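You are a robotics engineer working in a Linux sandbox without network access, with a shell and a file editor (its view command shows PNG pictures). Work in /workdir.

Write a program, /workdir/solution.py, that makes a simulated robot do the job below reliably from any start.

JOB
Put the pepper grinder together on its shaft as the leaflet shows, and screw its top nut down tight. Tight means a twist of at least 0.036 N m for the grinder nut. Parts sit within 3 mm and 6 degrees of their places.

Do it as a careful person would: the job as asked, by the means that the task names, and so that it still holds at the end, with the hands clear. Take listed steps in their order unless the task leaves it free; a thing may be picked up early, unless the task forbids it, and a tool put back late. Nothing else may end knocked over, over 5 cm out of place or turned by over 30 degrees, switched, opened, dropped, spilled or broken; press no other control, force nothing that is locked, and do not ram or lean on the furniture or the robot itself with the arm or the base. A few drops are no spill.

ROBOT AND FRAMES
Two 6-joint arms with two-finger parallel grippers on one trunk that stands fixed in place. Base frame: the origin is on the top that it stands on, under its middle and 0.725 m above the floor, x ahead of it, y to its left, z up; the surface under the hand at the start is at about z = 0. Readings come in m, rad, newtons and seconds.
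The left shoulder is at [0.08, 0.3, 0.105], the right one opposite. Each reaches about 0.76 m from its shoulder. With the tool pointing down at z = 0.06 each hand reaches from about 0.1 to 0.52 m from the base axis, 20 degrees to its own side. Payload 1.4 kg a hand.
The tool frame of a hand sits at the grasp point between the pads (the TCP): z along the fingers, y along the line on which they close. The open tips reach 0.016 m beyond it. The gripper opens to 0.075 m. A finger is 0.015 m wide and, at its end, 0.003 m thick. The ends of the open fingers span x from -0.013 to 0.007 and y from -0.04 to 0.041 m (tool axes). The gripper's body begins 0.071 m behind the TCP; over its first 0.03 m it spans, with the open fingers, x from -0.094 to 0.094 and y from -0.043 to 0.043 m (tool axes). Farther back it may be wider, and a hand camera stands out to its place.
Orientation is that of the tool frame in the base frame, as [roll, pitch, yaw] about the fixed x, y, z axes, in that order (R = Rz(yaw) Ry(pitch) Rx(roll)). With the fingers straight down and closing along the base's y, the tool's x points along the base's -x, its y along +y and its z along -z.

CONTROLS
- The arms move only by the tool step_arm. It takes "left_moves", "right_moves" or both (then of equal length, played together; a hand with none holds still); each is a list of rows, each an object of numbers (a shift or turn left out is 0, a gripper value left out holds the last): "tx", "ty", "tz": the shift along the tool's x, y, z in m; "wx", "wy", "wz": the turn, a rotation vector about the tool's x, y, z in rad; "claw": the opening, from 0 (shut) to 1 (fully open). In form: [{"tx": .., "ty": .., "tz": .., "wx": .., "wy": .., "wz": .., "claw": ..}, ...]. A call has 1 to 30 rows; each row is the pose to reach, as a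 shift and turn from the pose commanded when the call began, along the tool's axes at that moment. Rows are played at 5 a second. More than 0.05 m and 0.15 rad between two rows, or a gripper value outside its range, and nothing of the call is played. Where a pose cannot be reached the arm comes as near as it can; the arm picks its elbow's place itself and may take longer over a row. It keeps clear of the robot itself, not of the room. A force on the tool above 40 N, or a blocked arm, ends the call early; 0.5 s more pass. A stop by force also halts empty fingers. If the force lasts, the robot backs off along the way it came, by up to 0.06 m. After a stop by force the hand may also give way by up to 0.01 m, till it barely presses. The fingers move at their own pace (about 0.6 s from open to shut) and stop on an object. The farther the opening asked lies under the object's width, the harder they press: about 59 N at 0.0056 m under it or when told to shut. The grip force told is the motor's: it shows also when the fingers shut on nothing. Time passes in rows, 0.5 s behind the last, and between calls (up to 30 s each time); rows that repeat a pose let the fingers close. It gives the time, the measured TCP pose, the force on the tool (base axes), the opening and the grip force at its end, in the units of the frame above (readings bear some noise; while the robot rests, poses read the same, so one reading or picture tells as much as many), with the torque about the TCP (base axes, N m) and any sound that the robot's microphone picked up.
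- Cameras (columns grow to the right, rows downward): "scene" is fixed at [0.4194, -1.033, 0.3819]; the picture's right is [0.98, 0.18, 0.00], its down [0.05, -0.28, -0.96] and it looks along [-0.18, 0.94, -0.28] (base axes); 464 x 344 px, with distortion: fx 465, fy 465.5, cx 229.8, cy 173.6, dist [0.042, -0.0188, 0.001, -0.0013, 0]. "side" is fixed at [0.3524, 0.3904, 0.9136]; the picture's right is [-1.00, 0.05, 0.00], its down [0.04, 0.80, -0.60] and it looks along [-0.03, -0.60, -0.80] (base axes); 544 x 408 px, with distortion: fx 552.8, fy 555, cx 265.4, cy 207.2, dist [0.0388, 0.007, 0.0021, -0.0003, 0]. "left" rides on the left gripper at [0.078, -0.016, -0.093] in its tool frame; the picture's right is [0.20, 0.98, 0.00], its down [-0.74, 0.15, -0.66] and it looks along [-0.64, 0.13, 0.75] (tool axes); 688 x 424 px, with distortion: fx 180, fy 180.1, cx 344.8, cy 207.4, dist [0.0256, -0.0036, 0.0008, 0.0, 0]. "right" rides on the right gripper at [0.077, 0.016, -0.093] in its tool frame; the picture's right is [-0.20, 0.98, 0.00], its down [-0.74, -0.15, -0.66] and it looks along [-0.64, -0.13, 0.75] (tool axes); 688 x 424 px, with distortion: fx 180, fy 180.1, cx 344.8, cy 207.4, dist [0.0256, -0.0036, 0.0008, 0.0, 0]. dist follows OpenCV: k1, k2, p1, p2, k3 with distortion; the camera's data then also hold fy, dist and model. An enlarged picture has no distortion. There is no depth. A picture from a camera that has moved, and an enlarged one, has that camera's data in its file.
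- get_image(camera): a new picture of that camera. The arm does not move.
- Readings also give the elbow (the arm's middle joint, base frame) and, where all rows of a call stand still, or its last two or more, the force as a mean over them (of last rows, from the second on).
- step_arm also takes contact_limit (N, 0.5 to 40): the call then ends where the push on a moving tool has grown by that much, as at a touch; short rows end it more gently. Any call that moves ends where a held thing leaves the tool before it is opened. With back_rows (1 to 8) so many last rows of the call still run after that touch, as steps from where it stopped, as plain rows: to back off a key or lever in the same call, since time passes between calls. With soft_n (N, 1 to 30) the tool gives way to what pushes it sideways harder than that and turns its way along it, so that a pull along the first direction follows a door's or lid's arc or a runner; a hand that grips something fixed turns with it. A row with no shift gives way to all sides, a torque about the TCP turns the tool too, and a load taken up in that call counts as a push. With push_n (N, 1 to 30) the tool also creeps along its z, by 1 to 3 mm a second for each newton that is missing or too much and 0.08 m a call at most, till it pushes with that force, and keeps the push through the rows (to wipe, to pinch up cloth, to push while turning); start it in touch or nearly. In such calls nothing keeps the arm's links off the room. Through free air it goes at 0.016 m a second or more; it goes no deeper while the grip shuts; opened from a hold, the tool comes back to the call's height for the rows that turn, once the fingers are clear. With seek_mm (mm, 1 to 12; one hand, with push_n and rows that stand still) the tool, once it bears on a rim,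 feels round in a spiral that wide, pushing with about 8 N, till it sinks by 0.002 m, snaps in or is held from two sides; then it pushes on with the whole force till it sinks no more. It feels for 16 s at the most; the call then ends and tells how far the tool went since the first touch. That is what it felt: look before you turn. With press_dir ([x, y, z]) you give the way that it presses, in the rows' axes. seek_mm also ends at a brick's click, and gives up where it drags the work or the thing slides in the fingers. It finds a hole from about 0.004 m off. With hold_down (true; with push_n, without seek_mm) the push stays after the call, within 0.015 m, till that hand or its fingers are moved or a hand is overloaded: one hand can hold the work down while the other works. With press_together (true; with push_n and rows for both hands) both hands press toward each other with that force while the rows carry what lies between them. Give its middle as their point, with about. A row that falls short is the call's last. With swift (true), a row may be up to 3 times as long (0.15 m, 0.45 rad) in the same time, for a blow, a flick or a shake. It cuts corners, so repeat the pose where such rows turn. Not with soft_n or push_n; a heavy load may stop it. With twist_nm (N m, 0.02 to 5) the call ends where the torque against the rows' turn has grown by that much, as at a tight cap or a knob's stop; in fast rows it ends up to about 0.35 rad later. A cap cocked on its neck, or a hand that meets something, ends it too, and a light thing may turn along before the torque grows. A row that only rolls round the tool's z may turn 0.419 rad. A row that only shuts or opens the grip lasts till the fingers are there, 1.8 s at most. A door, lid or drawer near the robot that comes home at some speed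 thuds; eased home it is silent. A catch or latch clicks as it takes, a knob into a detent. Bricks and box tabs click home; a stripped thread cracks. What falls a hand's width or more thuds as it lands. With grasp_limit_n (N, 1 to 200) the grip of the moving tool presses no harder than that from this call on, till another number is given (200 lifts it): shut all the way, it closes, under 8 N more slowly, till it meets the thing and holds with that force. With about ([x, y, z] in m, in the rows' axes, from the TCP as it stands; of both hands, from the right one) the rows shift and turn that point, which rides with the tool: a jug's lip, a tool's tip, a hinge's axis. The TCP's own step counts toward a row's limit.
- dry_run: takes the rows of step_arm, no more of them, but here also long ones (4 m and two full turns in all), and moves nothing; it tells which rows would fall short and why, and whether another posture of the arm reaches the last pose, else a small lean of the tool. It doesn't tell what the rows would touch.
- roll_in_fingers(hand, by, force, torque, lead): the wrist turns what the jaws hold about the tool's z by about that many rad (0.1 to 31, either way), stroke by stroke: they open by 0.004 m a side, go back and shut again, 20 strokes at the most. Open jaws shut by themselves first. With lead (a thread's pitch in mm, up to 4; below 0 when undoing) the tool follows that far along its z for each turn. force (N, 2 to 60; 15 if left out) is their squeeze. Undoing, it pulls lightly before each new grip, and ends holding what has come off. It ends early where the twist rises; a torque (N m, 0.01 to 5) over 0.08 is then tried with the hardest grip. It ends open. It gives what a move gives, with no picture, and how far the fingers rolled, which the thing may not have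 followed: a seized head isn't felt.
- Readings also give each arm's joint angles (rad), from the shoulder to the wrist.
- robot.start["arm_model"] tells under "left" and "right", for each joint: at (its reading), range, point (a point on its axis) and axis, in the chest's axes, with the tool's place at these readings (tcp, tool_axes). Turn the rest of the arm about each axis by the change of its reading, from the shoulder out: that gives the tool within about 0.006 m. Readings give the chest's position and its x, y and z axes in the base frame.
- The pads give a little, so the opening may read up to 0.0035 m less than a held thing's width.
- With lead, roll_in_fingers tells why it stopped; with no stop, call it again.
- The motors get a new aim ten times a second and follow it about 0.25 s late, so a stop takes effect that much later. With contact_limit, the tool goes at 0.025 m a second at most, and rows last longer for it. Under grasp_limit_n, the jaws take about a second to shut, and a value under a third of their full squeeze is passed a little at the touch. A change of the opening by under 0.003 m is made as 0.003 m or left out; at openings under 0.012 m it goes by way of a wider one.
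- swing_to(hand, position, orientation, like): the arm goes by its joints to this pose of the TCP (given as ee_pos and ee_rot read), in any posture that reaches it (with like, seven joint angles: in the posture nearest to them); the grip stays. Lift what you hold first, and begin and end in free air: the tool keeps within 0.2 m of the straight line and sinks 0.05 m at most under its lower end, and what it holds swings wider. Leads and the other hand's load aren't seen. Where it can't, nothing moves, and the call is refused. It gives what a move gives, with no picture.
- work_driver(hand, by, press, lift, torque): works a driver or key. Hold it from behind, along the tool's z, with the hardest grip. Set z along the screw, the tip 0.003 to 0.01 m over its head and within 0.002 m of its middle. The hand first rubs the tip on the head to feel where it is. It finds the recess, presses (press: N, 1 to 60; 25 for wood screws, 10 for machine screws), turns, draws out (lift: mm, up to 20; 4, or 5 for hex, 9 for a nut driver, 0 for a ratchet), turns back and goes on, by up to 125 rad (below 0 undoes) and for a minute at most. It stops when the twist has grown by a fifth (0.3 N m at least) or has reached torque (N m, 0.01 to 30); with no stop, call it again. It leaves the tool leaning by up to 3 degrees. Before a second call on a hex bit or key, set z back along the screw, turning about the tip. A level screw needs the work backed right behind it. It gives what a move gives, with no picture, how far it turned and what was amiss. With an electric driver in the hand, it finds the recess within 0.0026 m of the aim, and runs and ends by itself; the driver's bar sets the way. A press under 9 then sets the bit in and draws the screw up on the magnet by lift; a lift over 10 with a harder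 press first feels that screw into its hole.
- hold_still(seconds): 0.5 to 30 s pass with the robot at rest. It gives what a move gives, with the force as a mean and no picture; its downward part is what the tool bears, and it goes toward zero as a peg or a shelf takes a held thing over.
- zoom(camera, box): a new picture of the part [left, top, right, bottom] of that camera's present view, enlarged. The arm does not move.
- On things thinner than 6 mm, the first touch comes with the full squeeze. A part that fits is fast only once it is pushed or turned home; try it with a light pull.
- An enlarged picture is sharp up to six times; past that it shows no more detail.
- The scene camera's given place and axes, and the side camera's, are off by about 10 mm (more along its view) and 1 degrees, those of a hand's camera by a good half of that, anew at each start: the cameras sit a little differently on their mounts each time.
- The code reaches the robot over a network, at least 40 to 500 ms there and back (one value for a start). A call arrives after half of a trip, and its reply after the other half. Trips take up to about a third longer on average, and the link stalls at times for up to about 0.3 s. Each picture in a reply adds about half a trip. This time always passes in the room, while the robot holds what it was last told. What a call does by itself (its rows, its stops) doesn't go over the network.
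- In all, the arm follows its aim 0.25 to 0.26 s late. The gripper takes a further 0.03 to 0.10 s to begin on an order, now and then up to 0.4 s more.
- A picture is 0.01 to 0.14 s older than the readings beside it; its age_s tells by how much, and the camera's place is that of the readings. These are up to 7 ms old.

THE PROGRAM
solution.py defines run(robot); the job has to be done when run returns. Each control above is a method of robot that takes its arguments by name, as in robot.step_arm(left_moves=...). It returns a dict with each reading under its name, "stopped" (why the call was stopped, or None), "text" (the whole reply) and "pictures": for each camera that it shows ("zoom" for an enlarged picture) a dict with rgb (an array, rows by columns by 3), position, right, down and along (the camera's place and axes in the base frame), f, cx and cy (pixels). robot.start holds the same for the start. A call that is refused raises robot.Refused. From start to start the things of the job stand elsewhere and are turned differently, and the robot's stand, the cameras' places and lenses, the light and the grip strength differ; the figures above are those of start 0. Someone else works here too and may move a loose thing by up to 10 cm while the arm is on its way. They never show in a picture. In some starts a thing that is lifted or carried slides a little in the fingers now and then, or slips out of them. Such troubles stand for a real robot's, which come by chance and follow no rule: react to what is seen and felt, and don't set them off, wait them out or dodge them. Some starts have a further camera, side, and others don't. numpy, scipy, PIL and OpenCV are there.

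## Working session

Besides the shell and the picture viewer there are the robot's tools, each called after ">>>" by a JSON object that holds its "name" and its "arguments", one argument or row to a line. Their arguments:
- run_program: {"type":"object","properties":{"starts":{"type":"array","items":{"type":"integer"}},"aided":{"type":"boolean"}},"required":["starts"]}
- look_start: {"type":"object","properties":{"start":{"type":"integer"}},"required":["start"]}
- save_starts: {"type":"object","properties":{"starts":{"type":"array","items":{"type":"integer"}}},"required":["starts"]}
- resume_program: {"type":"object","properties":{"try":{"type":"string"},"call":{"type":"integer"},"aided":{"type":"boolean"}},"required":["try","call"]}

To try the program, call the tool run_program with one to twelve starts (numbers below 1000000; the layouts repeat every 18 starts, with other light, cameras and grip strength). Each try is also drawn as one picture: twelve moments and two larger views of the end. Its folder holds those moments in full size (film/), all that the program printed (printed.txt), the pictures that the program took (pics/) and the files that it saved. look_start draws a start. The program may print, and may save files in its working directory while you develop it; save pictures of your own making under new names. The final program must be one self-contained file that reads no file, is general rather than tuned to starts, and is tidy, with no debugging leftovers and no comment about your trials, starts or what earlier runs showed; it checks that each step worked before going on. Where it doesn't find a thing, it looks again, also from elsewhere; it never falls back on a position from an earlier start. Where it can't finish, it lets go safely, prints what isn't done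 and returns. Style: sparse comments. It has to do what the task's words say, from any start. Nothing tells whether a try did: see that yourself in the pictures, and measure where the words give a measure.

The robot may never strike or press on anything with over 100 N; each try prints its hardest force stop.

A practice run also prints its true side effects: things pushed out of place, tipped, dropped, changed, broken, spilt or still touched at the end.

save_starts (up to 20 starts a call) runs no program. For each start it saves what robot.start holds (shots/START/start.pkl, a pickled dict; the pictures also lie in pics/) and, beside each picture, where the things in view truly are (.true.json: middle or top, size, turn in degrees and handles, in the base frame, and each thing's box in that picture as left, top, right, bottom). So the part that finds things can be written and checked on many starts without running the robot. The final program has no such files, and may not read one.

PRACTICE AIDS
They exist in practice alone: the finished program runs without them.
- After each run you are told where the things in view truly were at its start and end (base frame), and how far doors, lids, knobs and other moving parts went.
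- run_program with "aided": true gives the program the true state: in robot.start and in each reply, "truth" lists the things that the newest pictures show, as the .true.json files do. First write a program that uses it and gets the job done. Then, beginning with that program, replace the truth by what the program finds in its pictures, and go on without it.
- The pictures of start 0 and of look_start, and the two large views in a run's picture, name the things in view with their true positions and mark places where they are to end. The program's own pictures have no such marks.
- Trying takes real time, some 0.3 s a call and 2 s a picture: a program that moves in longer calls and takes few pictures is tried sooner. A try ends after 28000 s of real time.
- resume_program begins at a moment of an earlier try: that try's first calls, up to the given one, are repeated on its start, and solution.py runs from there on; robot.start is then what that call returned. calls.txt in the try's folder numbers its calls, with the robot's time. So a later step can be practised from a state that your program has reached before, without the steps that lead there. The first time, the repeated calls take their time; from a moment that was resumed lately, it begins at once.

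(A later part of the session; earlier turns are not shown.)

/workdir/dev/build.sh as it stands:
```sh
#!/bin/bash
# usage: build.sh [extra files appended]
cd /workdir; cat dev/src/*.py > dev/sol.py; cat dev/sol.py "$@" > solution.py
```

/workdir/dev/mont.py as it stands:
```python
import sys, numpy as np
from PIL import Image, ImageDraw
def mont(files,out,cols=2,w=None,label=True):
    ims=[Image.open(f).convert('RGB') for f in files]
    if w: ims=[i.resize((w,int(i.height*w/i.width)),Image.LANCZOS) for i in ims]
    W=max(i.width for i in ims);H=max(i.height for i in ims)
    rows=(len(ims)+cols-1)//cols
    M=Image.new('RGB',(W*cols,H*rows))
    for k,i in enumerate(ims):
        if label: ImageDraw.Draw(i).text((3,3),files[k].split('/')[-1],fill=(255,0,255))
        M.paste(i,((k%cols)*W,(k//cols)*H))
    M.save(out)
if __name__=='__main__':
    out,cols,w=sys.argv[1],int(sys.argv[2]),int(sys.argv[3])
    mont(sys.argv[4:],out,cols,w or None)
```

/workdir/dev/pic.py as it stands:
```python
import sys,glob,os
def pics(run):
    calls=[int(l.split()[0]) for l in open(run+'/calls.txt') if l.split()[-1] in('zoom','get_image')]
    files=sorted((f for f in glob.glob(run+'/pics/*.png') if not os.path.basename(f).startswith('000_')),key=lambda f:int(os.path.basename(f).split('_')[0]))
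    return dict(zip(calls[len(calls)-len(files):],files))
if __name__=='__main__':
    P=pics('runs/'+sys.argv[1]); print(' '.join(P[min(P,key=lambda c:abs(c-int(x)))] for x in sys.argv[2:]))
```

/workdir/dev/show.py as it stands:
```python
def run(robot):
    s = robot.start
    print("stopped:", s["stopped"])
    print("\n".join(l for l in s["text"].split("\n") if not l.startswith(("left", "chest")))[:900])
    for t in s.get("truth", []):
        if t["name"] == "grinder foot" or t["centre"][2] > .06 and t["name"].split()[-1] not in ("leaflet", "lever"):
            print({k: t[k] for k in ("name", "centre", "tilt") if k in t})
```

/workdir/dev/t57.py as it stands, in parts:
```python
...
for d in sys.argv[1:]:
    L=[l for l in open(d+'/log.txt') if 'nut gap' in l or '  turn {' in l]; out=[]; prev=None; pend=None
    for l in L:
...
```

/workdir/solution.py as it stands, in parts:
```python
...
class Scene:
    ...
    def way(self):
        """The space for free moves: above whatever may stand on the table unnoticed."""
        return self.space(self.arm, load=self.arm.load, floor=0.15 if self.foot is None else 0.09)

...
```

```bash
cd /workdir && p=runs/034_start1008/pics; for f in 104 112 118 122 126 130; do python - <<EOF
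import json,numpy as np
j=json.load(open('$p/${f}_zoom.json'))
print($f,{k:(np.round(v,3).tolist() if not isinstance(v,(str,dict)) and v is not None else v) for k,v in j.items()})
EOF
done; python dev/pic.py 034_start1008 91 96 100 103 107; sed -n '/^def follow/,/^def /p' dev/sol.py; sed -n '/^def fit/,/^def support/p' dev/sol.py
```

```text
104 {'position': [0.242, -0.379, 0.043], 'right': [0.147, 0.979, 0.142], 'down': [0.018, -0.146, 0.989], 'along': [0.989, -0.143, -0.039], 'f': 1067.5, 'cx': 380.8, 'cy': 298.4, 'age_s': 0.05}
112 {'position': [0.243, -0.378, 0.082], 'right': [0.154, 0.978, 0.141], 'down': [0.014, -0.145, 0.989], 'along': [0.988, -0.15, -0.036], 'f': 914.2, 'cx': 370.7, 'cy': 346.2, 'age_s': 0.023}
118 {'position': [0.238, -0.247, 0.202], 'right': [-0.662, 0.736, 0.142], 'down': [0.125, -0.079, 0.989], 'along': [0.739, 0.672, -0.039], 'f': 915.1, 'cx': 365.6, 'cy': 341.3, 'age_s': 0.023}
122 {'position': [0.231, -0.249, 0.154], 'right': [-0.695, 0.707, 0.13], 'down': [-0.1, -0.273, 0.957], 'along': [0.712, 0.652, 0.26], 'f': 826.6, 'cx': 392.8, 'cy': 399.1, 'age_s': 0.052}
126 {'position': [0.233, -0.251, 0.152], 'right': [-0.692, 0.708, 0.142], 'down': [-0.074, -0.265, 0.962], 'along': [0.718, 0.655, 0.236], 'f': 854.2, 'cx': 380.6, 'cy': 375.0, 'age_s': 0.03}
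130 {'position': [0.233, -0.25, 0.171], 'right': [-0.669, 0.728, 0.151], 'down': [0.078, -0.133, 0.988], 'along': [0.739, 0.673, 0.032], 'f': 936.8, 'cx': 376.5, 'cy': 339.4, 'age_s': 0.036}
runs/034_start1008/pics/112_zoom.png runs/034_start1008/pics/118_zoom.png runs/034_start1008/pics/122_zoom.png runs/034_start1008/pics/126_zoom.png runs/034_start1008/pics/130_zoom.png
def follow(view, body, cov, others=()):
    """Finds a body near where it was, taking the camera's pose as given. Returns its support."""
    view = copy.copy(view)
    view.camera = Estimate(view.camera.T)
    body.cov = cov
    search(view, body, others)
    fit([view], [body], (6, 4, 3, 2, 2), others)
    return support(view, body, others)[0]


def evidence(view, body, others=()):
def fit(views, bodies, reaches=(6, 4, 3, 2, 2), others=()):
    """Moves cameras and bodies, each within its covariance, till the outlines lie on the edges."""
    free = [e for e in dict.fromkeys([v.camera for v in views] + list(bodies)) if e.cov is not None]
    slot = {e: slice(6 * k, 6 * k + 6) for k, e in enumerate(free)}
    origin = [e.T for e in free]
    prior = np.zeros((6 * len(free),) * 2)
    for e in free:
        prior[slot[e], slot[e]] = np.linalg.inv(e.cov + spread([1e-5] * 6))
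    information = prior
    for reach in reaches:
        rows, shifts, weights = [], [], []
        for view in views:
            for body in bodies:
                points, pixels, normals = view.outline(body, (*bodies, *others))
                if len(points) < 4:
                    continue
                shift, clear = view.find_edges(pixels, normals, reach, body.shape is BOARD)
                slope = view.slopes(points, normals)
                J = np.zeros((len(points), len(prior)))
                for e, sign in ((body, 1), (view.camera, -1)):
                    if e in slot:
                        J[:, slot[e]] = sign * np.c_[slope, np.cross(points - e.at, slope)]
                rows.append(J)
                shifts.append(shift)
                weights.append(clear ** 2 * min(1, 40 / len(points)) / 0.4 ** 2)
        if not rows:
            break
        J, shift, weight = np.vstack(rows), np.hstack(shifts), np.hstack(weights)
        pull = prior @ np.hstack([offset(T, e.T) for T, e in zip(origin, free)])
        step = np.zeros(len(prior))
        for width in np.geomspace(reach, max(reach / 5, 0.5), 5):
            robust = weight / (1 + ((shift - J @ step) / width) ** 2) ** 2
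            information = prior + (J.T * robust) @ J
            step = np.linalg.solve(information, pull + J.T @ (robust * shift))
        for e in free:
            e.T = nudged(e.T, step[slot[e]])
    cov = np.linalg.inv(information)
    for e in free:
        e.cov = cov[slot[e], slot[e]]


def follow(view, body, cov, others=()):
    """Finds a body near where it was, taking the camera's pose as given. Returns its support."""
    view = copy.copy(view)
    view.camera = Estimate(view.camera.T)
    body.cov = cov
    search(view, body, others)
    fit([view], [body], (6, 4, 3, 2, 2), others)
    return support(view, body, others)[0]


def evidence(view, body, others=()):
    """A body's support, counting for less where little of it shows."""
    share, count = support(view, body, others)
    return share * min(count / 60, 1)


def support(view, body, others=()):
```

```bash
cd /workdir
cp dev/show.py solution.py
```

```text
(no output)
```

>>> {"name": "resume_program", "arguments": {
  "try": "034_start1009",
  "call": 324,
  "aided": true
}}

```text
start 1009: the program ran to its end; ended at 447 s after 0 calls; force stops 0; side effects: none; picture: runs/040_start1009/film.png
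truly, at the start (base frame, m): grinding cone middle [0.28, -0.141, 0.022], turned -104.0 degrees; grinding ring middle [0.412, -0.223, 0.021], turned -30.0 degrees; grinder barrel middle [0.395, -0.004, 0.05], turned 24.0 degrees; shaft guide middle [0.286, -0.259, 0.02], turned 68.0 degrees; drive collar middle [0.259, 0.13, 0.02], turned -75.0 degrees; grinder head middle [0.448, -0.164, 0.028], turned 117.0 degrees; grinder nut middle [0.139, -0.016, 0.021], turned 45.0 degrees; grinder foot middle [0.332, -0.092, 0.08], turned -45.0 degrees; grinder board middle [0.325, -0.099, 0.006], turned -45.0 degrees; grinder leaflet middle [0.511, 0.106, 0.133], turned -47.0 degrees
truly, at the end (base frame, m): grinding cone middle [0.334, -0.091, 0.036], turned -57.0 degrees; grinding ring middle [0.334, -0.091, 0.035], turned -90.0 degrees; grinder barrel middle [0.334, -0.091, 0.064], turned 70.0 degrees; shaft guide middle [0.334, -0.092, 0.1], turned 128.0 degrees; drive collar middle [0.334, -0.092, 0.116], turned 165.0 degrees; grinder head middle [0.444, -0.159, 0.028], turned 116.0 degrees; grinder nut middle [0.139, -0.016, 0.021], turned 45.0 degrees; grinder foot middle [0.333, -0.092, 0.08], turned -45.0 degrees; grinder board middle [0.325, -0.099, 0.006], turned -45.0 degrees; grinder leaflet middle [0.511, 0.106, 0.133], turned -47.0 degrees
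stopped: stopped in row 4 (right hand): the held thing left the tool; the commanded pose is now the measured one
clock: 447.0
right_ee_pos: [0.4431, -0.16, 0.0801]
right_ee_rot: [3.096, 0.69, 3.136]
right_force: [0.0, -0.8, -0.2]
right_wrist_torque: [0.03, -0.03, 0.02]
right_width: 0.0221
right_finger_force: 0.0
right_joint angles: [0.403, 0.119, 0.0, 1.984, 0.375, 1.782, 0.319]
right_elbow: [0.1071, -0.2801, 0.3671]
right joints allow a turn about the tool's z of: [1.745, -2.443]
stopped in row 4 (right hand): the held thing left the tool; the commanded pose is now the measured one
{'name': 'grinder barrel', 'centre': [0.334, -0.091, 0.064], 'tilt': 0}
{'name': 'shaft guide', 'centre': [0.334, -0.092, 0.1], 'tilt': 0}
{'name': 'drive collar', 'centre': [0.334, -0.092, 0.116], 'tilt': 0}
{'name': 'grinder foot', 'centre': [0.333, -0.092, 0.08], 'tilt': 0}
```

>>> {"name": "resume_program", "arguments": {
  "try": "034_start1015",
  "call": 353,
  "aided": true
}}

```text
start 1015: the program ran to its end; ended at 421 s after 0 calls; force stops 0; side effects: none; picture: runs/041_start1015/film.png
truly, at the start (base frame, m): grinding cone middle [0.279, -0.202, 0.022], turned -124.0 degrees; grinding ring middle [0.5, -0.153, 0.021], turned 28.0 degrees; grinder barrel middle [0.457, -0.078, 0.05], turned 86.0 degrees; shaft guide middle [0.394, -0.316, 0.02], turned 13.0 degrees; drive collar middle [0.412, 0.017, 0.02], turned -31.0 degrees; grinder head middle [0.313, -0.078, 0.028], turned 156.0 degrees; grinder nut middle [0.499, -0.408, 0.009], turned -95.0 degrees; grinder foot middle [0.403, -0.163, 0.08], turned -45.0 degrees; grinder board middle [0.396, -0.17, 0.006], turned -45.0 degrees; grinder leaflet middle [0.541, 0.068, 0.133], turned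 -44.0 degrees
truly, at the end (base frame, m): grinding cone middle [0.404, -0.162, 0.036], turned -48.0 degrees; grinding ring middle [0.404, -0.162, 0.035], turned -13.0 degrees; grinder barrel middle [0.405, -0.163, 0.064], turned 128.0 degrees; shaft guide middle [0.404, -0.163, 0.1], turned 64.0 degrees; drive collar middle [0.404, -0.162, 0.116], turned -46.0 degrees; grinder head middle [0.354, -0.143, 0.034], turned -159.0 degrees; grinder nut middle [0.499, -0.408, 0.009], turned -95.0 degrees; grinder foot middle [0.404, -0.163, 0.08], turned -45.0 degrees; grinder board middle [0.396, -0.17, 0.006], turned -45.0 degrees; grinder leaflet middle [0.541, 0.068, 0.133], turned -44.0 degrees
stopped: None
clock: 420.6
right_ee_pos: [0.3683, -0.148, 0.2249]
right_ee_rot: [3.009, 0.745, -3.084]
right_force: [-0.1, -0.9, 0.9]
right_mean force: [0.03, -0.01, 0.17]
right_wrist_torque: [0.0, 0.0, 0.02]
right_width: 0.0
right_finger_force: 25.5
right_joint angles: [0.499, -0.195, 0.0, 1.74, 0.857, 1.738, 0.325]
right_elbow: [0.032, -0.3149, 0.3641]
right joints allow a turn about the tool's z of: [1.745, -2.443]
{'name': 'grinder barrel', 'centre': [0.405, -0.163, 0.064], 'tilt': 0}
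{'name': 'shaft guide', 'centre': [0.404, -0.163, 0.1], 'tilt': 0}
{'name': 'drive collar', 'centre': [0.404, -0.162, 0.116], 'tilt': 0}
{'name': 'grinder foot', 'centre': [0.404, -0.163, 0.08], 'tilt': 0}
```

```bash
cd /workdir && bash dev/build.sh; sed -n '/    def choose(/,/    def place(/p' dev/sol.py
```

```text
    def choose(self, name, chooser):
        """The grip that the chooser likes, with the working arm if that will do, else with either."""
        scene = self.scene
        score, arm, grip = chooser([scene.arm])
        if score < FAIR:
            scene.use(scene.other(scene.arm))
            scene.park()
            score, arm, grip = chooser([arm for arm in scene.arms if arm.calibrated])
        if score <= 0:
            if name in scene.loose:
                scene.forget(name, scene.loose[name].at)
            raise Trouble(f"there is no way to grip the {name}")
        scene.use(arm)
        return grip

    def track(self, name, part, doubt):
        """Measures a part's pose from where the hand is; forgets the part if it is gone."""
        scene = self.scene
        view = scene.picture(around(part, 0.008))
        sunk = part.at[2] - depth_of(part.shape, part.axis) < BOARD_TOP / 2
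        others = scene.standing(name) + [scene.board] * int(sunk)
        tries = []
        for tilt in (1.5, 6):
            seen = part.copy()
            share = follow(view, seen, spread(doubt, doubt, doubt / 2, [tilt * DEG] * 3), others)
            tries.append((share - 0.1 * len(tries), seen))
        share, seen = best_of(tries)
        if share < 0.35:
            if name in scene.loose:
                scene.forget(name, part.at)
            raise Trouble(f"the {name} is not where it was")
        part.T = seen.T

    def reach_for(self, name, part, grip, width):
        """Brings the open fingers round a part, looking at it on the way."""
        scene, arm = self.scene, self.arm
        arm.set_claw(width)
        scene.travel(backed(part.T @ grip, standoff(name)))
        scene.look()
        self.track(name, part, 0.003)
        self.move(part.T @ grip, 0.006)
        if np.linalg.norm(offset(arm.tool, part.T @ grip)[:3]) > 0.006:
            raise Trouble("the hand has met something")
        self.track(name, part, 0.0015)
        if not self.may_move(part.T @ grip):
            raise Trouble("the hand has no room to move")
        arm.settle(part.T @ grip)

    def close_on(self, name, force):
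        arm, sizes = self.arm, np.array([2 * SHAPES[name].radius, SHAPES[name].height])
        if arm.set_claw(0, grasp_limit_n=force) or np.abs(arm.width + 0.002 - sizes).min() > 0.004:
            raise Trouble(f"the fingers have not closed on the {name}")
        self.gripped = arm.width

    def pick(self, name, part, chooser):
        grip = self.choose(name, chooser)
        self.reach_for(name, part, grip, opening(name))
        self.close_on(name, CARRY_GRIP)
        self.arm.load, self.snags = Estimate(inv(self.arm.tool) @ part.T, None, part.shape), 0
        self.scene.loose.pop(name, None)
        self.scene.stack.pop(name, None)

    def let_go(self, name):
        """Opens the fingers and draws them back."""
        arm = self.arm
        arm.set_claw(opening(name))
        arm.load = None
        arm.play([arm.q], rest=1)
        steeps = (0, 0.5, 1) if name in self.scene.stack else (0.5, 0, 1)
        ways = [backed(arm.tool, standoff(name) + 0.005, steep) for steep in steeps]
        arm.move(next(filter(self.may_move, ways), ways[0]), 0.015, rest=1)

    def set_down(self, name):
        scene, arm, planner = self.scene, self.arm, self.planners[name]
        planner.regrasps += 1
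        planner.setbacks += planner.regrasps > 3
        rest = planner.choose_rest(arm)
        if rest is None:
            raise Trouble(f"there is no place to set the {name} down")
        scene.travel(shifted(rest, 0.035 * UP) @ inv(arm.load.T))
        scene.look()
        with suppress(Trouble):
            scene.see_load()
        rest, _ = lowered(pose(arm.held.T[:3, :3], rest[:3, 3]), arm.load)
        self.move(rest @ inv(arm.load.T), 0.008, True)
        scene.forget(name, arm.held.at)
        self.let_go(name)

    # --- threading on the shaft

    def place(self, name):
```

```bash
cd /workdir; grep -H -B0 -A1 "!! trouble" runs/0{20,26,28,29,33,36}_*/log.txt | grep -v "^--" | grep "trouble" | sed 's/<run_path>.Trouble//; s/runs\///; s/\/log.txt//' | cut -c1-150; grep -l "left the tool" runs/*/log.txt; grep -h SOUND runs/0{20,26,28,29,33,36}_*/log.txt | cut -c1-120 | head -20
python dev/mont.py /tmp/h.png 3 420 $(python dev/pic.py 034_start1009 320 349 354) $(python dev/pic.py 034_start1015 343 350 381)
```

```text
020_start13: 188 !! trouble : the barrel is not where it was width 69.0 shares [0.11] None | truth [0.312, 0.154, 0.05] y-141.0 t0
020_start13: 596 !! trouble : the nut does not run down its thread width 27.6 shares [0.67, 0.67] ['0.63/382', '0.74/178'] | truth [0.45, 0.07, 0.152]
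020_start6: 130 !! trouble : the ring is not where it was width 52.9 shares [0.0] None | truth [0.629, 0.148, 0.021] y170.0 t0
020_start6: 652 !! trouble : the nut is not where it was width 28.3 shares [0.09] ['0.67/393', '0.76/174'] | truth [0.49, 0.067, 0.15] y158.0 t15
020_start9: 424 !! trouble : the arm was stopped width 27.0 shares [0.74, 0.67] None | truth [0.477, -0.19, 0.028] y-56.0 t0
026_start85: 105 !! trouble : the part is not to be seen between the fingers width 22.8 shares [0.17, 0.16, 0.14, 0.14, 0.14, 0.14, 0.14, 0.13] None |
026_start85: 110 !! trouble : the part is not to be seen between the fingers width 22.8 shares [0.17, 0.17, 0.15, 0.18, 0.15, 0.15, 0.16, 0.16] None |
026_start85: 145 !! trouble : the ring is not where it was width 52.8 shares [0.0] None | truth [0.595, -0.034, 0.021] y-97.0 t0
026_start92: 183 !! trouble : the arm was stopped width 69.6 shares [0.74] None | truth [0.183, 0.03, 0.05] y-124.0 t0
026_start92: 191 !! trouble : the arm was stopped width 69.6 shares [0.75] None | truth [0.183, 0.03, 0.05] y-124.0 t0
026_start96: 318 !! trouble : the arm was stopped width 29.7 shares [0.57] None | truth [0.275, 0.22, 0.008] y-141.0 t0
026_start96: 325 !! trouble : there is no way to grip the collar width 38.9 shares [] None | truth [0.275, 0.22, 0.008] y-141.0 t0
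026_start96: 358 !! trouble : the part is not to be seen between the fingers width 14.8 shares [0.0, 0.0, 0.02, 0.01, 0.0, 0.0, 0.27, 0.27] None | tru
026_start96: 365 !! trouble : the part is not to be seen between the fingers width 14.8 shares [0.0, 0.0, 0.01, 0.01, 0.0, 0.0, 0.3, 0.3] None | truth
026_start96: 372 !! trouble : the part is not to be seen between the fingers width 14.8 shares [0.0, 0.0, 0.01, 0.01, 0.0, 0.0, 0.28, 0.29] None | tru
026_start96: 379 !! trouble : the part is not to be seen between the fingers width 14.8 shares [0.0, 0.03, 0.03, 0.03, 0.03, 0.03, 0.22, 0.27] None | 
026_start96: 386 !! trouble : the part is not to be seen between the fingers width 14.8 shares [0.02, 0.02, 0.02, 0.02, 0.03, 0.03, 0.31, 0.31] None |
026_start96: 393 !! trouble : the part is not to be seen between the fingers width 14.8 shares [0.0, 0.0, 0.01, 0.01, 0.0, 0.0, 0.25, 0.25] None | tru
026_start96: 400 !! trouble : the part is not to be seen between the fingers width 14.8 shares [0.03, 0.02, 0.02, 0.02, 0.37, 0.15, 0.3, 0.3] None | t
026_start96: 406 !! trouble : the part is not to be seen between the fingers width 14.8 shares [0.0, 0.0, 0.04, 0.04, 0.0, 0.0, 0.34, 0.34] None | tru
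028_start100: 116 !! trouble : the cone is not where it was width 39.0 shares [0.06] None | truth [0.306, -0.239, 0.022] y166.0 t0
028_start103: 308 !! trouble : the guide is not where it was width 62.6 shares [0.0] None | truth [0.322, 0.028, 0.02] y-166.0 t0
028_start103: 487 !! trouble : there is no place to set the nut down width 17.0 shares [] None | truth [0.412, -0.118, 0.046] y-132.0 t180
028_start103: 488 !! trouble : there is no place to set the nut down width 17.0 shares [] None | truth [0.412, -0.118, 0.046] y-132.0 t180
028_start103: 489 !! trouble : there is no place to set the nut down width 17.0 shares [] None | truth [0.412, -0.118, 0.046] y-132.0 t180
028_start103: 490 !! trouble : there is no place to set the nut down width 17.0 shares [] None | truth [0.412, -0.118, 0.047] y-132.0 t180
028_start103: 491 !! trouble : there is no place to set the nut down width 17.0 shares [] None | truth [0.412, -0.118, 0.047] y-132.0 t180
028_start103: 492 !! trouble : there is no place to set the nut down width 17.0 shares [] None | truth [0.412, -0.118, 0.047] y-132.0 t180
028_start103: 493 !! trouble : there is no place to set the nut down width 17.0 shares [] None | truth [0.412, -0.118, 0.047] y-132.0 t180
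028_start103: 494 !! trouble : there is no place to set the nut down width 17.0 shares [] None | truth [0.412, -0.118, 0.047] y-132.0 t180
028_start103: 495 !! trouble : there is no place to set the nut down width 17.0 shares [] None | truth [0.412, -0.118, 0.047] y-132.0 t180
028_start103: 496 !! trouble : there is no place to set the nut down width 17.0 shares [] None | truth [0.412, -0.118, 0.047] y-132.0 t180
028_start104: 462 !! trouble : the nut is not where it was width 32.3 shares [0.09] None | truth [0.598, -0.056, 0.009] y-101.0 t180
028_start107: 384 !! trouble : the arm was stopped width 45.1 shares [0.76, 0.8] None | truth [0.52, 0.185, 0.028] y-27.0 t0
028_start114: 314 !! trouble : the hand has met something width 30.1 shares [0.72, 0.73] None | truth [0.275, 0.22, 0.008] y-141.0 t0
028_start96: 276 !! trouble : the collar is not where it was width 29.3 shares [0.72, 0.27] None | truth [0.275, 0.22, 0.008] y-141.0 t0
028_start96: 301 !! trouble : the collar is not where it was width 29.3 shares [0.73, 0.34] None | truth [0.275, 0.22, 0.008] y-141.0 t0
028_start96: 325 !! trouble : the collar is not where it was width 29.3 shares [0.73, 0.29] None | truth [0.275, 0.22, 0.008] y-141.0 t0
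029_start211:  32 !! trouble : the guide was not found width 75.0 shares [] None | truth [0.278, -0.021, 0.022] y29.0 t0
029_start211: 342 !! trouble : the guide is not where it was width 62.5 shares [0.0] None | truth [0.36, 0.105, 0.02] y-83.0 t0
029_start212: 443 !! trouble : the nut is not where it was width 32.8 shares [0.0] None | truth [0.598, -0.056, 0.009] y-101.0 t180
033_start236: 231 !! trouble : the guide is not where it was width 63.6 shares [0.74, 0.75, 0.02, 0.02] None | truth [0.395, -0.45, 0.008] y-65.0 t0
033_start240: 312 !! trouble : the hand has met something width 29.7 shares [0.68, 0.68] None | truth [0.275, 0.22, 0.008] y-141.0 t0
033_start240: 377 !! trouble : the head is not where it was width 68.9 shares [0.04, 0.07] None | truth [0.571, 0.098, 0.028] y75.0 t0
033_start248:  75 !! trouble : the cone is not where it was width 39.0 shares [0.0, 0.0] None | truth [0.304, -0.042, 0.022] y97.0 t0
036_start1009:  77 !! trouble : the cone is not where it was width 39.0 shares [0.0, 0.0] None | truth [0.263, -0.078, 0.022] y-104.0 t0
runs/018_start0/log.txt
runs/019_start5/log.txt
runs/020_start9/log.txt
runs/022_start3/log.txt
runs/028_start107/log.txt
runs/030_start227/log.txt
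runs/031_start65/log.txt
```

View /tmp/h.png

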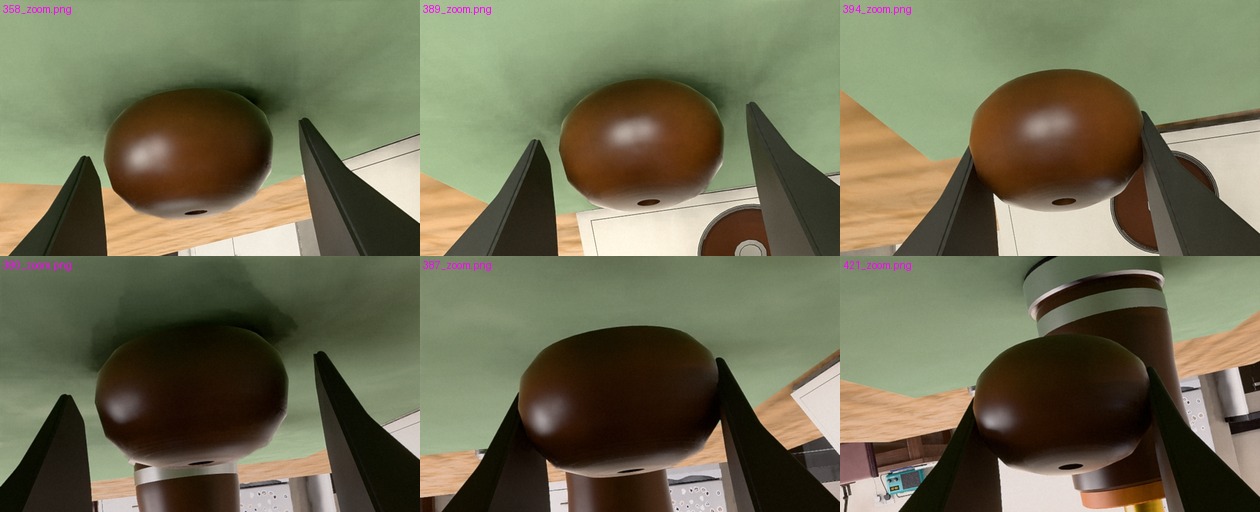

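```bash
cd /workdir; cat dev/src/c_parts.py; sed -n 1,45p dev/src/e_arm.py; for r in 018_start0 019_start5 030_start227 031_start65; do grep -B3 "left the tool" runs/$r/log.txt | cut -c1-170 | tail -5; done
```

```text
SHAPES = {
    "cone": Lathe([(3.54, 0), (12, 0), (12, 8), (9, 19), (3.54, 19)]),
    "ring": Lathe([(13.8, 0), (17.6, 0), (18.75, 1.15), (18.75, 15.82), (17.6, 16.97), (13.8, 16.97), (12.62, 15.82),
                   (12.62, 1.15)]),
    "barrel": Lathe([(20.2, 0), (25.87, 0), (27.19, 4.75), (27.1, 11.96), (25.8, 27.2), (25.37, 37.7), (25.14, 49.25),
                     (26.24, 69.8), (25.24, 74.75), (20.2, 74.8)], bands=(2, 3)),
    "guide": Lathe([(3.4, 0), (17.6, 0), (18.7, 1.1), (18.7, 9.45), (23.88, 9.45), (23.88, 15.3), (23.3, 15.9), (3.4, 15.9)]),
    "collar": Lathe([(4.0, 0), (7.3, 0), (7.86, 0.55), (7.86, 15.35), (7.3, 15.9), (4.0, 15.9), (3.35, 15.25), (3.35, 0.65)]),
    "head": Lathe([(8.5, 0), (22, 0), (25.8, 4.75), (26.9, 11.4), (24.95, 20.6), (18.9, 27.6), (11, 30.7), (3.25, 30.8),
                   (3.25, 16), (8.5, 16)]),
    "nut": Lathe([(3.2, 0), (8.9, 0), (8.9, 10.4), (8.9, 13.4), (5.9, 16.4), (0, 16.4), (0, 12), (3.2, 12)], bands=(2,)),
    "foot": Lathe([(0, 0), (28, 0), (28, 2), (29, 2), (29, 13), (28, 14), (2.95, 14), (2.95, 134.5), (1.4, 136), (0, 136)]),
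}

ORDER = ("cone", "ring", "barrel", "guide", "collar", "head", "nut")
DISC = Lathe([(0, 0), (29, 0), (29, 14), (0, 14)])
SHAFT = Lathe([(0, 0), (3, 0), (3, 136), (0, 136)])
# How high above the foot's underside each part's underside sits, and where along the part it is held.
SEAT = dict(cone=0.0141, ring=0.014, barrel=0.0141, guide=0.08, collar=0.0959, head=0.096, nut=0.1274)
HELD_AT = dict(cone=0.0078, ring=0.0084, barrel=0.032, guide=0.0135, collar=0.008, head=0.011, nut=0.0082)

BOARD_TOP = 0.012
BOARD_HALF = np.array([0.22, 0.15])
BOARD = Hull(box((-0.22, 0.22), (-0.15, 0.15), (0.0015, 0.0105))
             + box((-0.2185, 0.2185), (-0.1485, 0.1485), (0, BOARD_TOP)))
SHEET = Hull(box((-0.21, 0.21), (0,), (0,)) + box((-0.21, 0.21), (0.146,), (0.265,))
             + box((-0.21, 0.21), (0.148,), (0.264,)) + box((-0.21, 0.21), (0.002,), (0,)))
LEAFLET = Hull(box((-0.21, 0.21), (0, 0.193), (0,)) + box((-0.21, 0.21), (0.144, 0.15), (0.265,)))

# A finger's cross-sections in the tool frame, in mm: z, its back edge's x, its thickness.
FINGER = np.array([(16, -5, 3), (-10, -28, 7), (-29, -52, 14), (-40, -93, 18), (-48, -93, 21), (-70, -93, 21)]) * MM
FINGER_FRONT = 6.5 * MM
FINGERTIP = np.array([(FINGER_FRONT, 0, 0.016), (-0.005, 0, 0.016)])
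OPENING = 0.075
PINCH = np.array([0.002, 0, 0.0125])
PALM = Hull(box((-0.094, 0.008), (-0.043, 0.043), (-0.062, -0.2)))


def gripper_shape(width, grow=0.0):
    pieces = [Hull([corner for z, back, thick in FINGER[k:k + 2]
                    for corner in box((back - grow, FINGER_FRONT + grow),
                                      side * (width / 2 + np.array([-grow / 3, thick + grow])), (z + grow,))])
              for k in range(len(FINGER) - 1) for side in (-1, 1)]
    return Union(pieces + [PALM], drawn=2)


def finger_balls():
    """Balls (x, distance from the inner face, z, radius) that fill a finger."""
    balls = []
    for z in np.array([14.5, 11, 7, 2, -4, -11, -19, -28, -38, -50, -62]) * MM:
        back, thick = (np.interp(-z, -FINGER[:, 0], FINGER[:, k]) for k in (1, 2))
        r = thick / 2
        count = int(np.ceil((FINGER_FRONT - back - 2 * r) / max(2.2 * r, 0.007))) + 1
        balls += [(x, r, z, r) for x in np.linspace(back + r, FINGER_FRONT - r, count)]
    return np.array(balls)


FINGER_BALLS = finger_balls()
PALM_BALLS = np.array([(*p, 0.016) for p in box(np.linspace(-0.079, -0.008, 5), np.linspace(-0.028, 0.028, 4), (-0.08,))]
                      + [(-0.044, 0, z, 0.032) for z in (-0.11, -0.135, -0.165)] + [(-0.082, 0, -0.1, 0.018)])


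SHOULDER = np.array([0.02, 0, 0.105])
UPPER_ARM = np.array([0, 0, 0.264])
FOREARM = np.array([-0.06, 0, 0.245])
WRIST = np.array([0, 0, 0.074])
HAND = np.array([0.044, 0, 0.1663])
ROOT_BALLS, ARM_BALLS = 5, 14
STIFFNESS = np.array([350, 350, 350, 17, 13, 13])

# The arm's errors: its base, joint offsets, sag per N m, what changes with posture, the camera's mount.
BASE, ZERO, SAG, DRIFT, MOUNT = (slice(k, k + 6) for k in range(0, 30, 6))
DRIFT_SIGMA = np.array([0.2, 0.2, 0.2, 0.25, 0.25, 0.25]) * DEG


class Arm:
    """One arm: its kinematics, what is known of its errors, and its motions."""

    def __init__(self, robot, side):
        self.robot, self.side = robot, side
        start = robot.start
        model = start["arm_model"][side]
        self.foot = (np.array(model["point"][0]) + start["chest position"]) * [1, 1, 0]
        limits = np.array(model["range"])[[0, 1, 3, 4, 5, 6]]
        limits[0], limits[4] = np.abs(limits[0]).min() * np.array([-1, 1]), limits[4] - np.pi / 2
        self.low, self.high = limits.T
        self.errors = np.zeros(30)
        self.cov = spread([0.018, 0.018, 0.004], [DEG, DEG, 2 * DEG], [1.5 * DEG] * 6,
                          np.array([1e-3, 0.1, 0.2, 0.6, 0.6, 1e-3]) * DEG, DRIFT_SIGMA,
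                          [0.005] * 3, [0.5 * DEG] * 3)
        self.q = None
        self.take(start)
        self.lens = start["pictures"][side]
        self.mount = inv(self.reading) @ camera_pose(self.lens)
        self.load = None
        self.calibrated = False
        self.wanted = 0.7
        self.find_fingers(self.lens)

    def links(self, q):
        """The places of shoulder, elbow and wrist pitch, the wrist's frame and the tool's pose."""
        yaw = about(2, q[..., 0])
        pitches = [yaw @ about(1, q[..., 1:k].sum(-1)) for k in (2, 3, 4)]
        shoulder = self.foot + yaw @ SHOULDER
        elbow = shoulder + pitches[0] @ UPPER_ARM
--
 686   look 0.00/0 [0. 0. 0. 0. 0. 0.]
 686   nothing for foot [ 589.57 -372.74   26.8 ] truth at [ 323.25 -155.55   80.  ]
   MOVED 687 grinder head [0.58, -0.308, 0.174] [0.485, -0.251, 0.028] 0
   STOP 687 stopped in row 5 (right hand): the held thing left the tool; the commanded pose is now the measured one
 208 == step barrel right load missing [] clock 301 real 419 cpu 48
 208   mount score 0.99 lean 38 slide 0
   STOP 209 stopped in row 3 (right hand): the held thing left the tool; the commanded pose is now the measured one
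 209 !! recover <run_path>.Trouble: the arm was stopped on its way width 16.0 shares None None | truth [0.125, 0.151, 0.026] y159.0 t90
       clock: 303.8 | right_ee_pos: [0.3193, -0.0104, 0.1674] | right_ee_rot: [2.885, 0.717, 2.97] | right_force: [-0.8, -1.1, -1.1] | right_wrist_torque: [0.01, -0.02, 0
--
1034    load 0.70/1 d[ 0.1 -0.8  0.3] 0.7deg
1034 == step guide left load missing [] clock 2103 real 2816 cpu 483
1034   mount score 0.93 lean 30 slide 2
   STOP 1035 stopped in row 4 (left hand): the held thing left the tool; the commanded pose is now the measured one
 441   track head 0.73 moved [ 0.1 -1.5 -0.3] err [ 0.9 -1.  -0.9]
 443   track head 0.74 moved [ 0.5 -0.7  1.4] err [ 1.4 -1.7  0.6]
 448   closed 50.5 34 N
   STOP 449 stopped in row 4 (right hand): the held thing left the tool; the commanded pose is now the measured one
```

```bash
cd /workdir && sed -n 1,175p dev/src/h_plan.py
```

```text
TURNS = np.arange(24) * 15 * DEG
LEANS = np.arange(-24, 24) * 7.5 * DEG
TIPPINGS = np.arange(-3, 4)
FAIR = 0.15


def holds(name, turns=TURNS[:, None], leans=LEANS):
    """Tool poses that pinch a part, in its frame, by turn about its axis and lean toward it."""
    R = hand_poses(turns, leans)
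    return pose(R, (HELD_AT[name] - SHAPES[name].height / 2) * UP - R @ PINCH)


def backed(T, distance, steep=0.5):
    """Tool poses drawn back, between along the fingers (0) and straight up (1)."""
    return shifted(T, distance * (steep * UP - (1 - steep) * T[..., :3, 2]))


def opening(name):
    return min(2 * SHAPES[name].radius + 0.015, OPENING)


def standoff(name):
    return SHAPES[name].bound + 0.025


def lowered(T, load):
    """Poses of the held part, brought down till it or the fingertips are at the board, and how far it is left to drop."""
    sink = T[..., 2, 3] - BOARD_TOP - depth_of(load.shape, T[..., :3, 2])
    allowed = np.minimum(apply(T @ inv(load.T), FINGERTIP)[..., 2].min(-1) - BOARD_TOP - 1.2 * MM, sink)
    return shifted(T, -allowed[..., None] * UP), sink - allowed


def rate(space, path):
    """How good each series of tool poses is (first axis: the series' steps); 0 if it can't be done."""
    shape, path = path.shape[1:-2], path.reshape(len(path), -1, 4, 4)
    q = space.arm.joints_for(path)
    score = np.minimum(space.arm.slack(q).min(0) - 0.06, 0.3) / 0.3
    score[np.abs(np.diff(q, axis=0)).max((0, 2), initial=0) > 1.0] = 0
    for step in q:
        good = score > 0
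        if good.any():
            score[good] = np.minimum(score[good], space.clearance(step[good], snug=8) / 0.02)
    return np.maximum(score, 0).reshape(shape)


class Planner:
    """Chooses grips. A part that can't be mounted from where it lies is set down on the board and taken anew."""

    def __init__(self, scene, name):
        self.scene, self.name, self.shape = scene, name, SHAPES[name]
        self.arms, self.setbacks, self.regrasps = scene.arms, 0, 0

    def varied(self, score):
        """After setbacks, other choices get their turn."""
        return score * self.scene.random.uniform(1 - min(0.15 * self.setbacks, 0.6), 1, np.shape(score))

    def rate_tools(self, arm, tools, part):
        """Scores for coming to these tool poses with open fingers and lifting from there."""
        back, score = standoff(self.name), np.zeros(tools.shape[:-2])
        sound = (np.abs(tools[..., 2, 1]) < 0.55) & (tools[..., 2, 2] < -0.2)
        tools = tools[sound]
        space = self.scene.space(arm, opening(self.name), without=self.name)
        space.bodies.append((part, 0))
        if len(tools):
            path = [backed(tools, d) for d in (0, 0.005, 0.01, back / 2, back)] + [shifted(tools, 0.04 * UP)]
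            score[sound] = rate(space, np.array(path)) * (1 - 0.3 * np.abs(tools[:, 2, 1]))
        return score

    def grasps(self, T, higher=0.0):
        """Tool poses that pinch the part where it rests, not too near the ground."""
        height = depth_of(self.shape, T[:3, 2]) + (HELD_AT[self.name] - self.shape.height / 2) * T[2, 2]
        return shifted(T @ holds(self.name), (higher + max(0.0075 - height, 0)) * UP)

    def rate_grasps(self, arm, T, higher=0.0):
        return self.rate_tools(arm, self.grasps(T, higher), Estimate(T, None, self.shape)) * (1 - higher / 0.005)

    def rate_tippings(self, T):
        """How surely the part falls back to this rest from each tipping."""
        limit = abs(np.arctan2(self.shape.height / 2, self.shape.radius) - np.pi / 2 * (abs(T[2, 2]) > 0.5))
        return np.maximum(1 - (TIPPINGS * 7.5 * DEG / limit) ** 2, 0)

    def rate_mounts(self, arm, grips):
        """Scores for threading the part with these tool poses in its frame, and how far it has to slide alone."""
        scene, name = self.scene, self.name
        space = scene.space(arm, opening(name), without=name)
        top, leans = SHAFT.height - SEAT[name], np.arctan2(grips[..., 2, 0], grips[..., 2, 2]) % (2 * np.pi) - np.pi
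        sound = np.abs(leans - 33 * DEG) < 21 * DEG
        best, slide = np.zeros(grips.shape[:-2]), np.zeros(grips.shape[:-2])
        grips = grips[sound]
        for lift in (0.012, 0.007, 0.002, 0.0)[:3 if name == "guide" else 4] * bool(len(grips)):
            low = scene.seat(name, lift) @ grips
            path = np.array([low, scene.seat(name, (lift + top) / 2) @ grips, scene.seat(name, top + 0.025) @ grips,
                             backed(low, self.shape.radius + 0.03, 0)])
            score = np.zeros_like(best)
            score[sound] = rate(space, path) * (1 - 12 * lift) * (1 - ((leans[sound] - 35 * DEG) / (24 * DEG)) ** 2)
            slide[score > best], best = lift, np.maximum(best, score)
        return best, slide

    def free_places(self, count):
        """Places on the board, far from everything and from each other."""
        scene = self.scene
        points = apply(scene.board.T, grid(np.arange(-9, 10) * 0.02, np.arange(-5, 6) * 0.022, BOARD_TOP)).reshape(-1, 3)
        room = np.min([np.linalg.norm((points - part.at)[:, :2], axis=1) - part.shape.bound * (0.7, 1)[part is not scene.foot]
                       for part in scene.standing(self.name)], 0)
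        out = np.linalg.norm(points - scene.arms[0].foot, axis=1)
        score, places = np.minimum(room - self.shape.bound - 0.015, 0.05) * (1.3 - np.abs(out - 0.3)), []
        while len(places) < count and score.max() > 0:
            places.append(points[score.argmax()])
            score = score * np.minimum(np.linalg.norm(points - places[-1], axis=1) / 0.1, 1)
        return places

    def rests(self, stage):
        """Poses to set the part down in, by how far they are from the shaft: upright, lying or on its head."""
        axes = ([UP], [heading(a) for a in TURNS[::2]], [-UP])[stage]
        return [pose(level_frame(axis), place + depth_of(self.shape, axis) * UP)
                for place in self.free_places((14, 5, 8)[stage]) for axis in axes]

    def stages(self):
        """For ever more regrasps: what a grip is worth by arm and lean, and the rests that it goes by."""
        worth = np.array([self.rate_mounts(arm, holds(self.name))[0].max(0) for arm in self.arms])
        yield worth, []
        for stage in range(3):
            before, rests = worth, []
            for T in self.rests(stage):
                takes = np.array([self.rate_grasps(arm, T).max(0) for arm in self.arms])
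                onward = 0.6 * np.minimum(takes, before).max()
                puts = np.max([np.roll(takes, k, 1) * sure for k, sure in zip(TIPPINGS, self.rate_tippings(T))], 0)
                worth = np.maximum(worth, np.minimum(0.6 * puts, onward))
                rests.append((onward + 0.001, T))
            yield worth, rests

    def choose_grasp(self, arms):
        """The score of the best grasp of the loose part, its arm, and its tool pose in the part's frame."""
        self.arms, part = arms, self.scene.loose[self.name]
        ends = [part.T, part.T @ pose(about(0, np.pi))][:1 + (self.name in ALIKE_ENDS)]
        ways = [(T, higher) for T in ends for higher in (0, 0.003)[:1 + (abs(part.axis[2]) > 0.7)]]
        grasps = self.varied(np.array([[self.rate_grasps(arm, *way) for arm in arms] for way in ways]))
        for worth, _ in self.stages():
            score = np.minimum(grasps, worth[:, None]) + 0.1 * grasps * worth[:, None]
            if score.max() > FAIR or not grasps.any():
                break
        if not score.any():
            return self.choose_makeshift(arms)
        way, k, turn, lean = np.unravel_index(score.argmax(), score.shape)
        part.T, higher = ways[way]
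        return score.max(), arms[k], inv(part.T) @ self.grasps(part.T, higher)[turn, lean]

    def choose_makeshift(self, arms):
        """Likewise for any grip at all that lifts the part out of a tight spot."""
        part = self.scene.loose[self.name]
        tools = self.grasps(pose(about(2, np.arctan2(part.axis[1], part.axis[0])), part.at))
        square = 0.006 + 0.004 * np.cos(4 * TURNS[:, None])
        score = self.varied(np.array([square * self.rate_tools(arm, tools, part) for arm in arms]))
        k, turn, lean = np.unravel_index(score.argmax(), score.shape)
        return score.max(), arms[k], inv(part.T) @ tools[turn, lean]

    def choose_regrip(self, arms):
        """Likewise for the part on the shaft."""
        part, grips = self.scene.mounted()[self.name], holds(self.name)
        score = self.varied(np.array([np.minimum(self.rate_tools(arm, part.T @ grips, part), self.rate_mounts(arm, grips)[0])
                                      for arm in arms]))
        k, turn, lean = np.unravel_index(score.argmax(), score.shape)
        return score.max(), arms[k], grips[turn, lean]

    def choose_mount(self, arm):
        """The score of the best way to thread the held part, the tool's pose in its frame, and its slide."""
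        grips = pose(about(2, np.arange(72) * 5 * DEG)) @ inv(arm.load.T)
        score, slide = self.rate_mounts(arm, grips)
        nearby = range(20) if self.name == "nut" else range(-6, 7)
        best = ndimage.minimum_filter1d(score, 3, mode="wrap") + 0.4 * np.mean([np.roll(score, k) for k in nearby], 0)
        k = self.varied(best * (score > 0)).argmax()
        return score[k], grips[k], slide[k]
```

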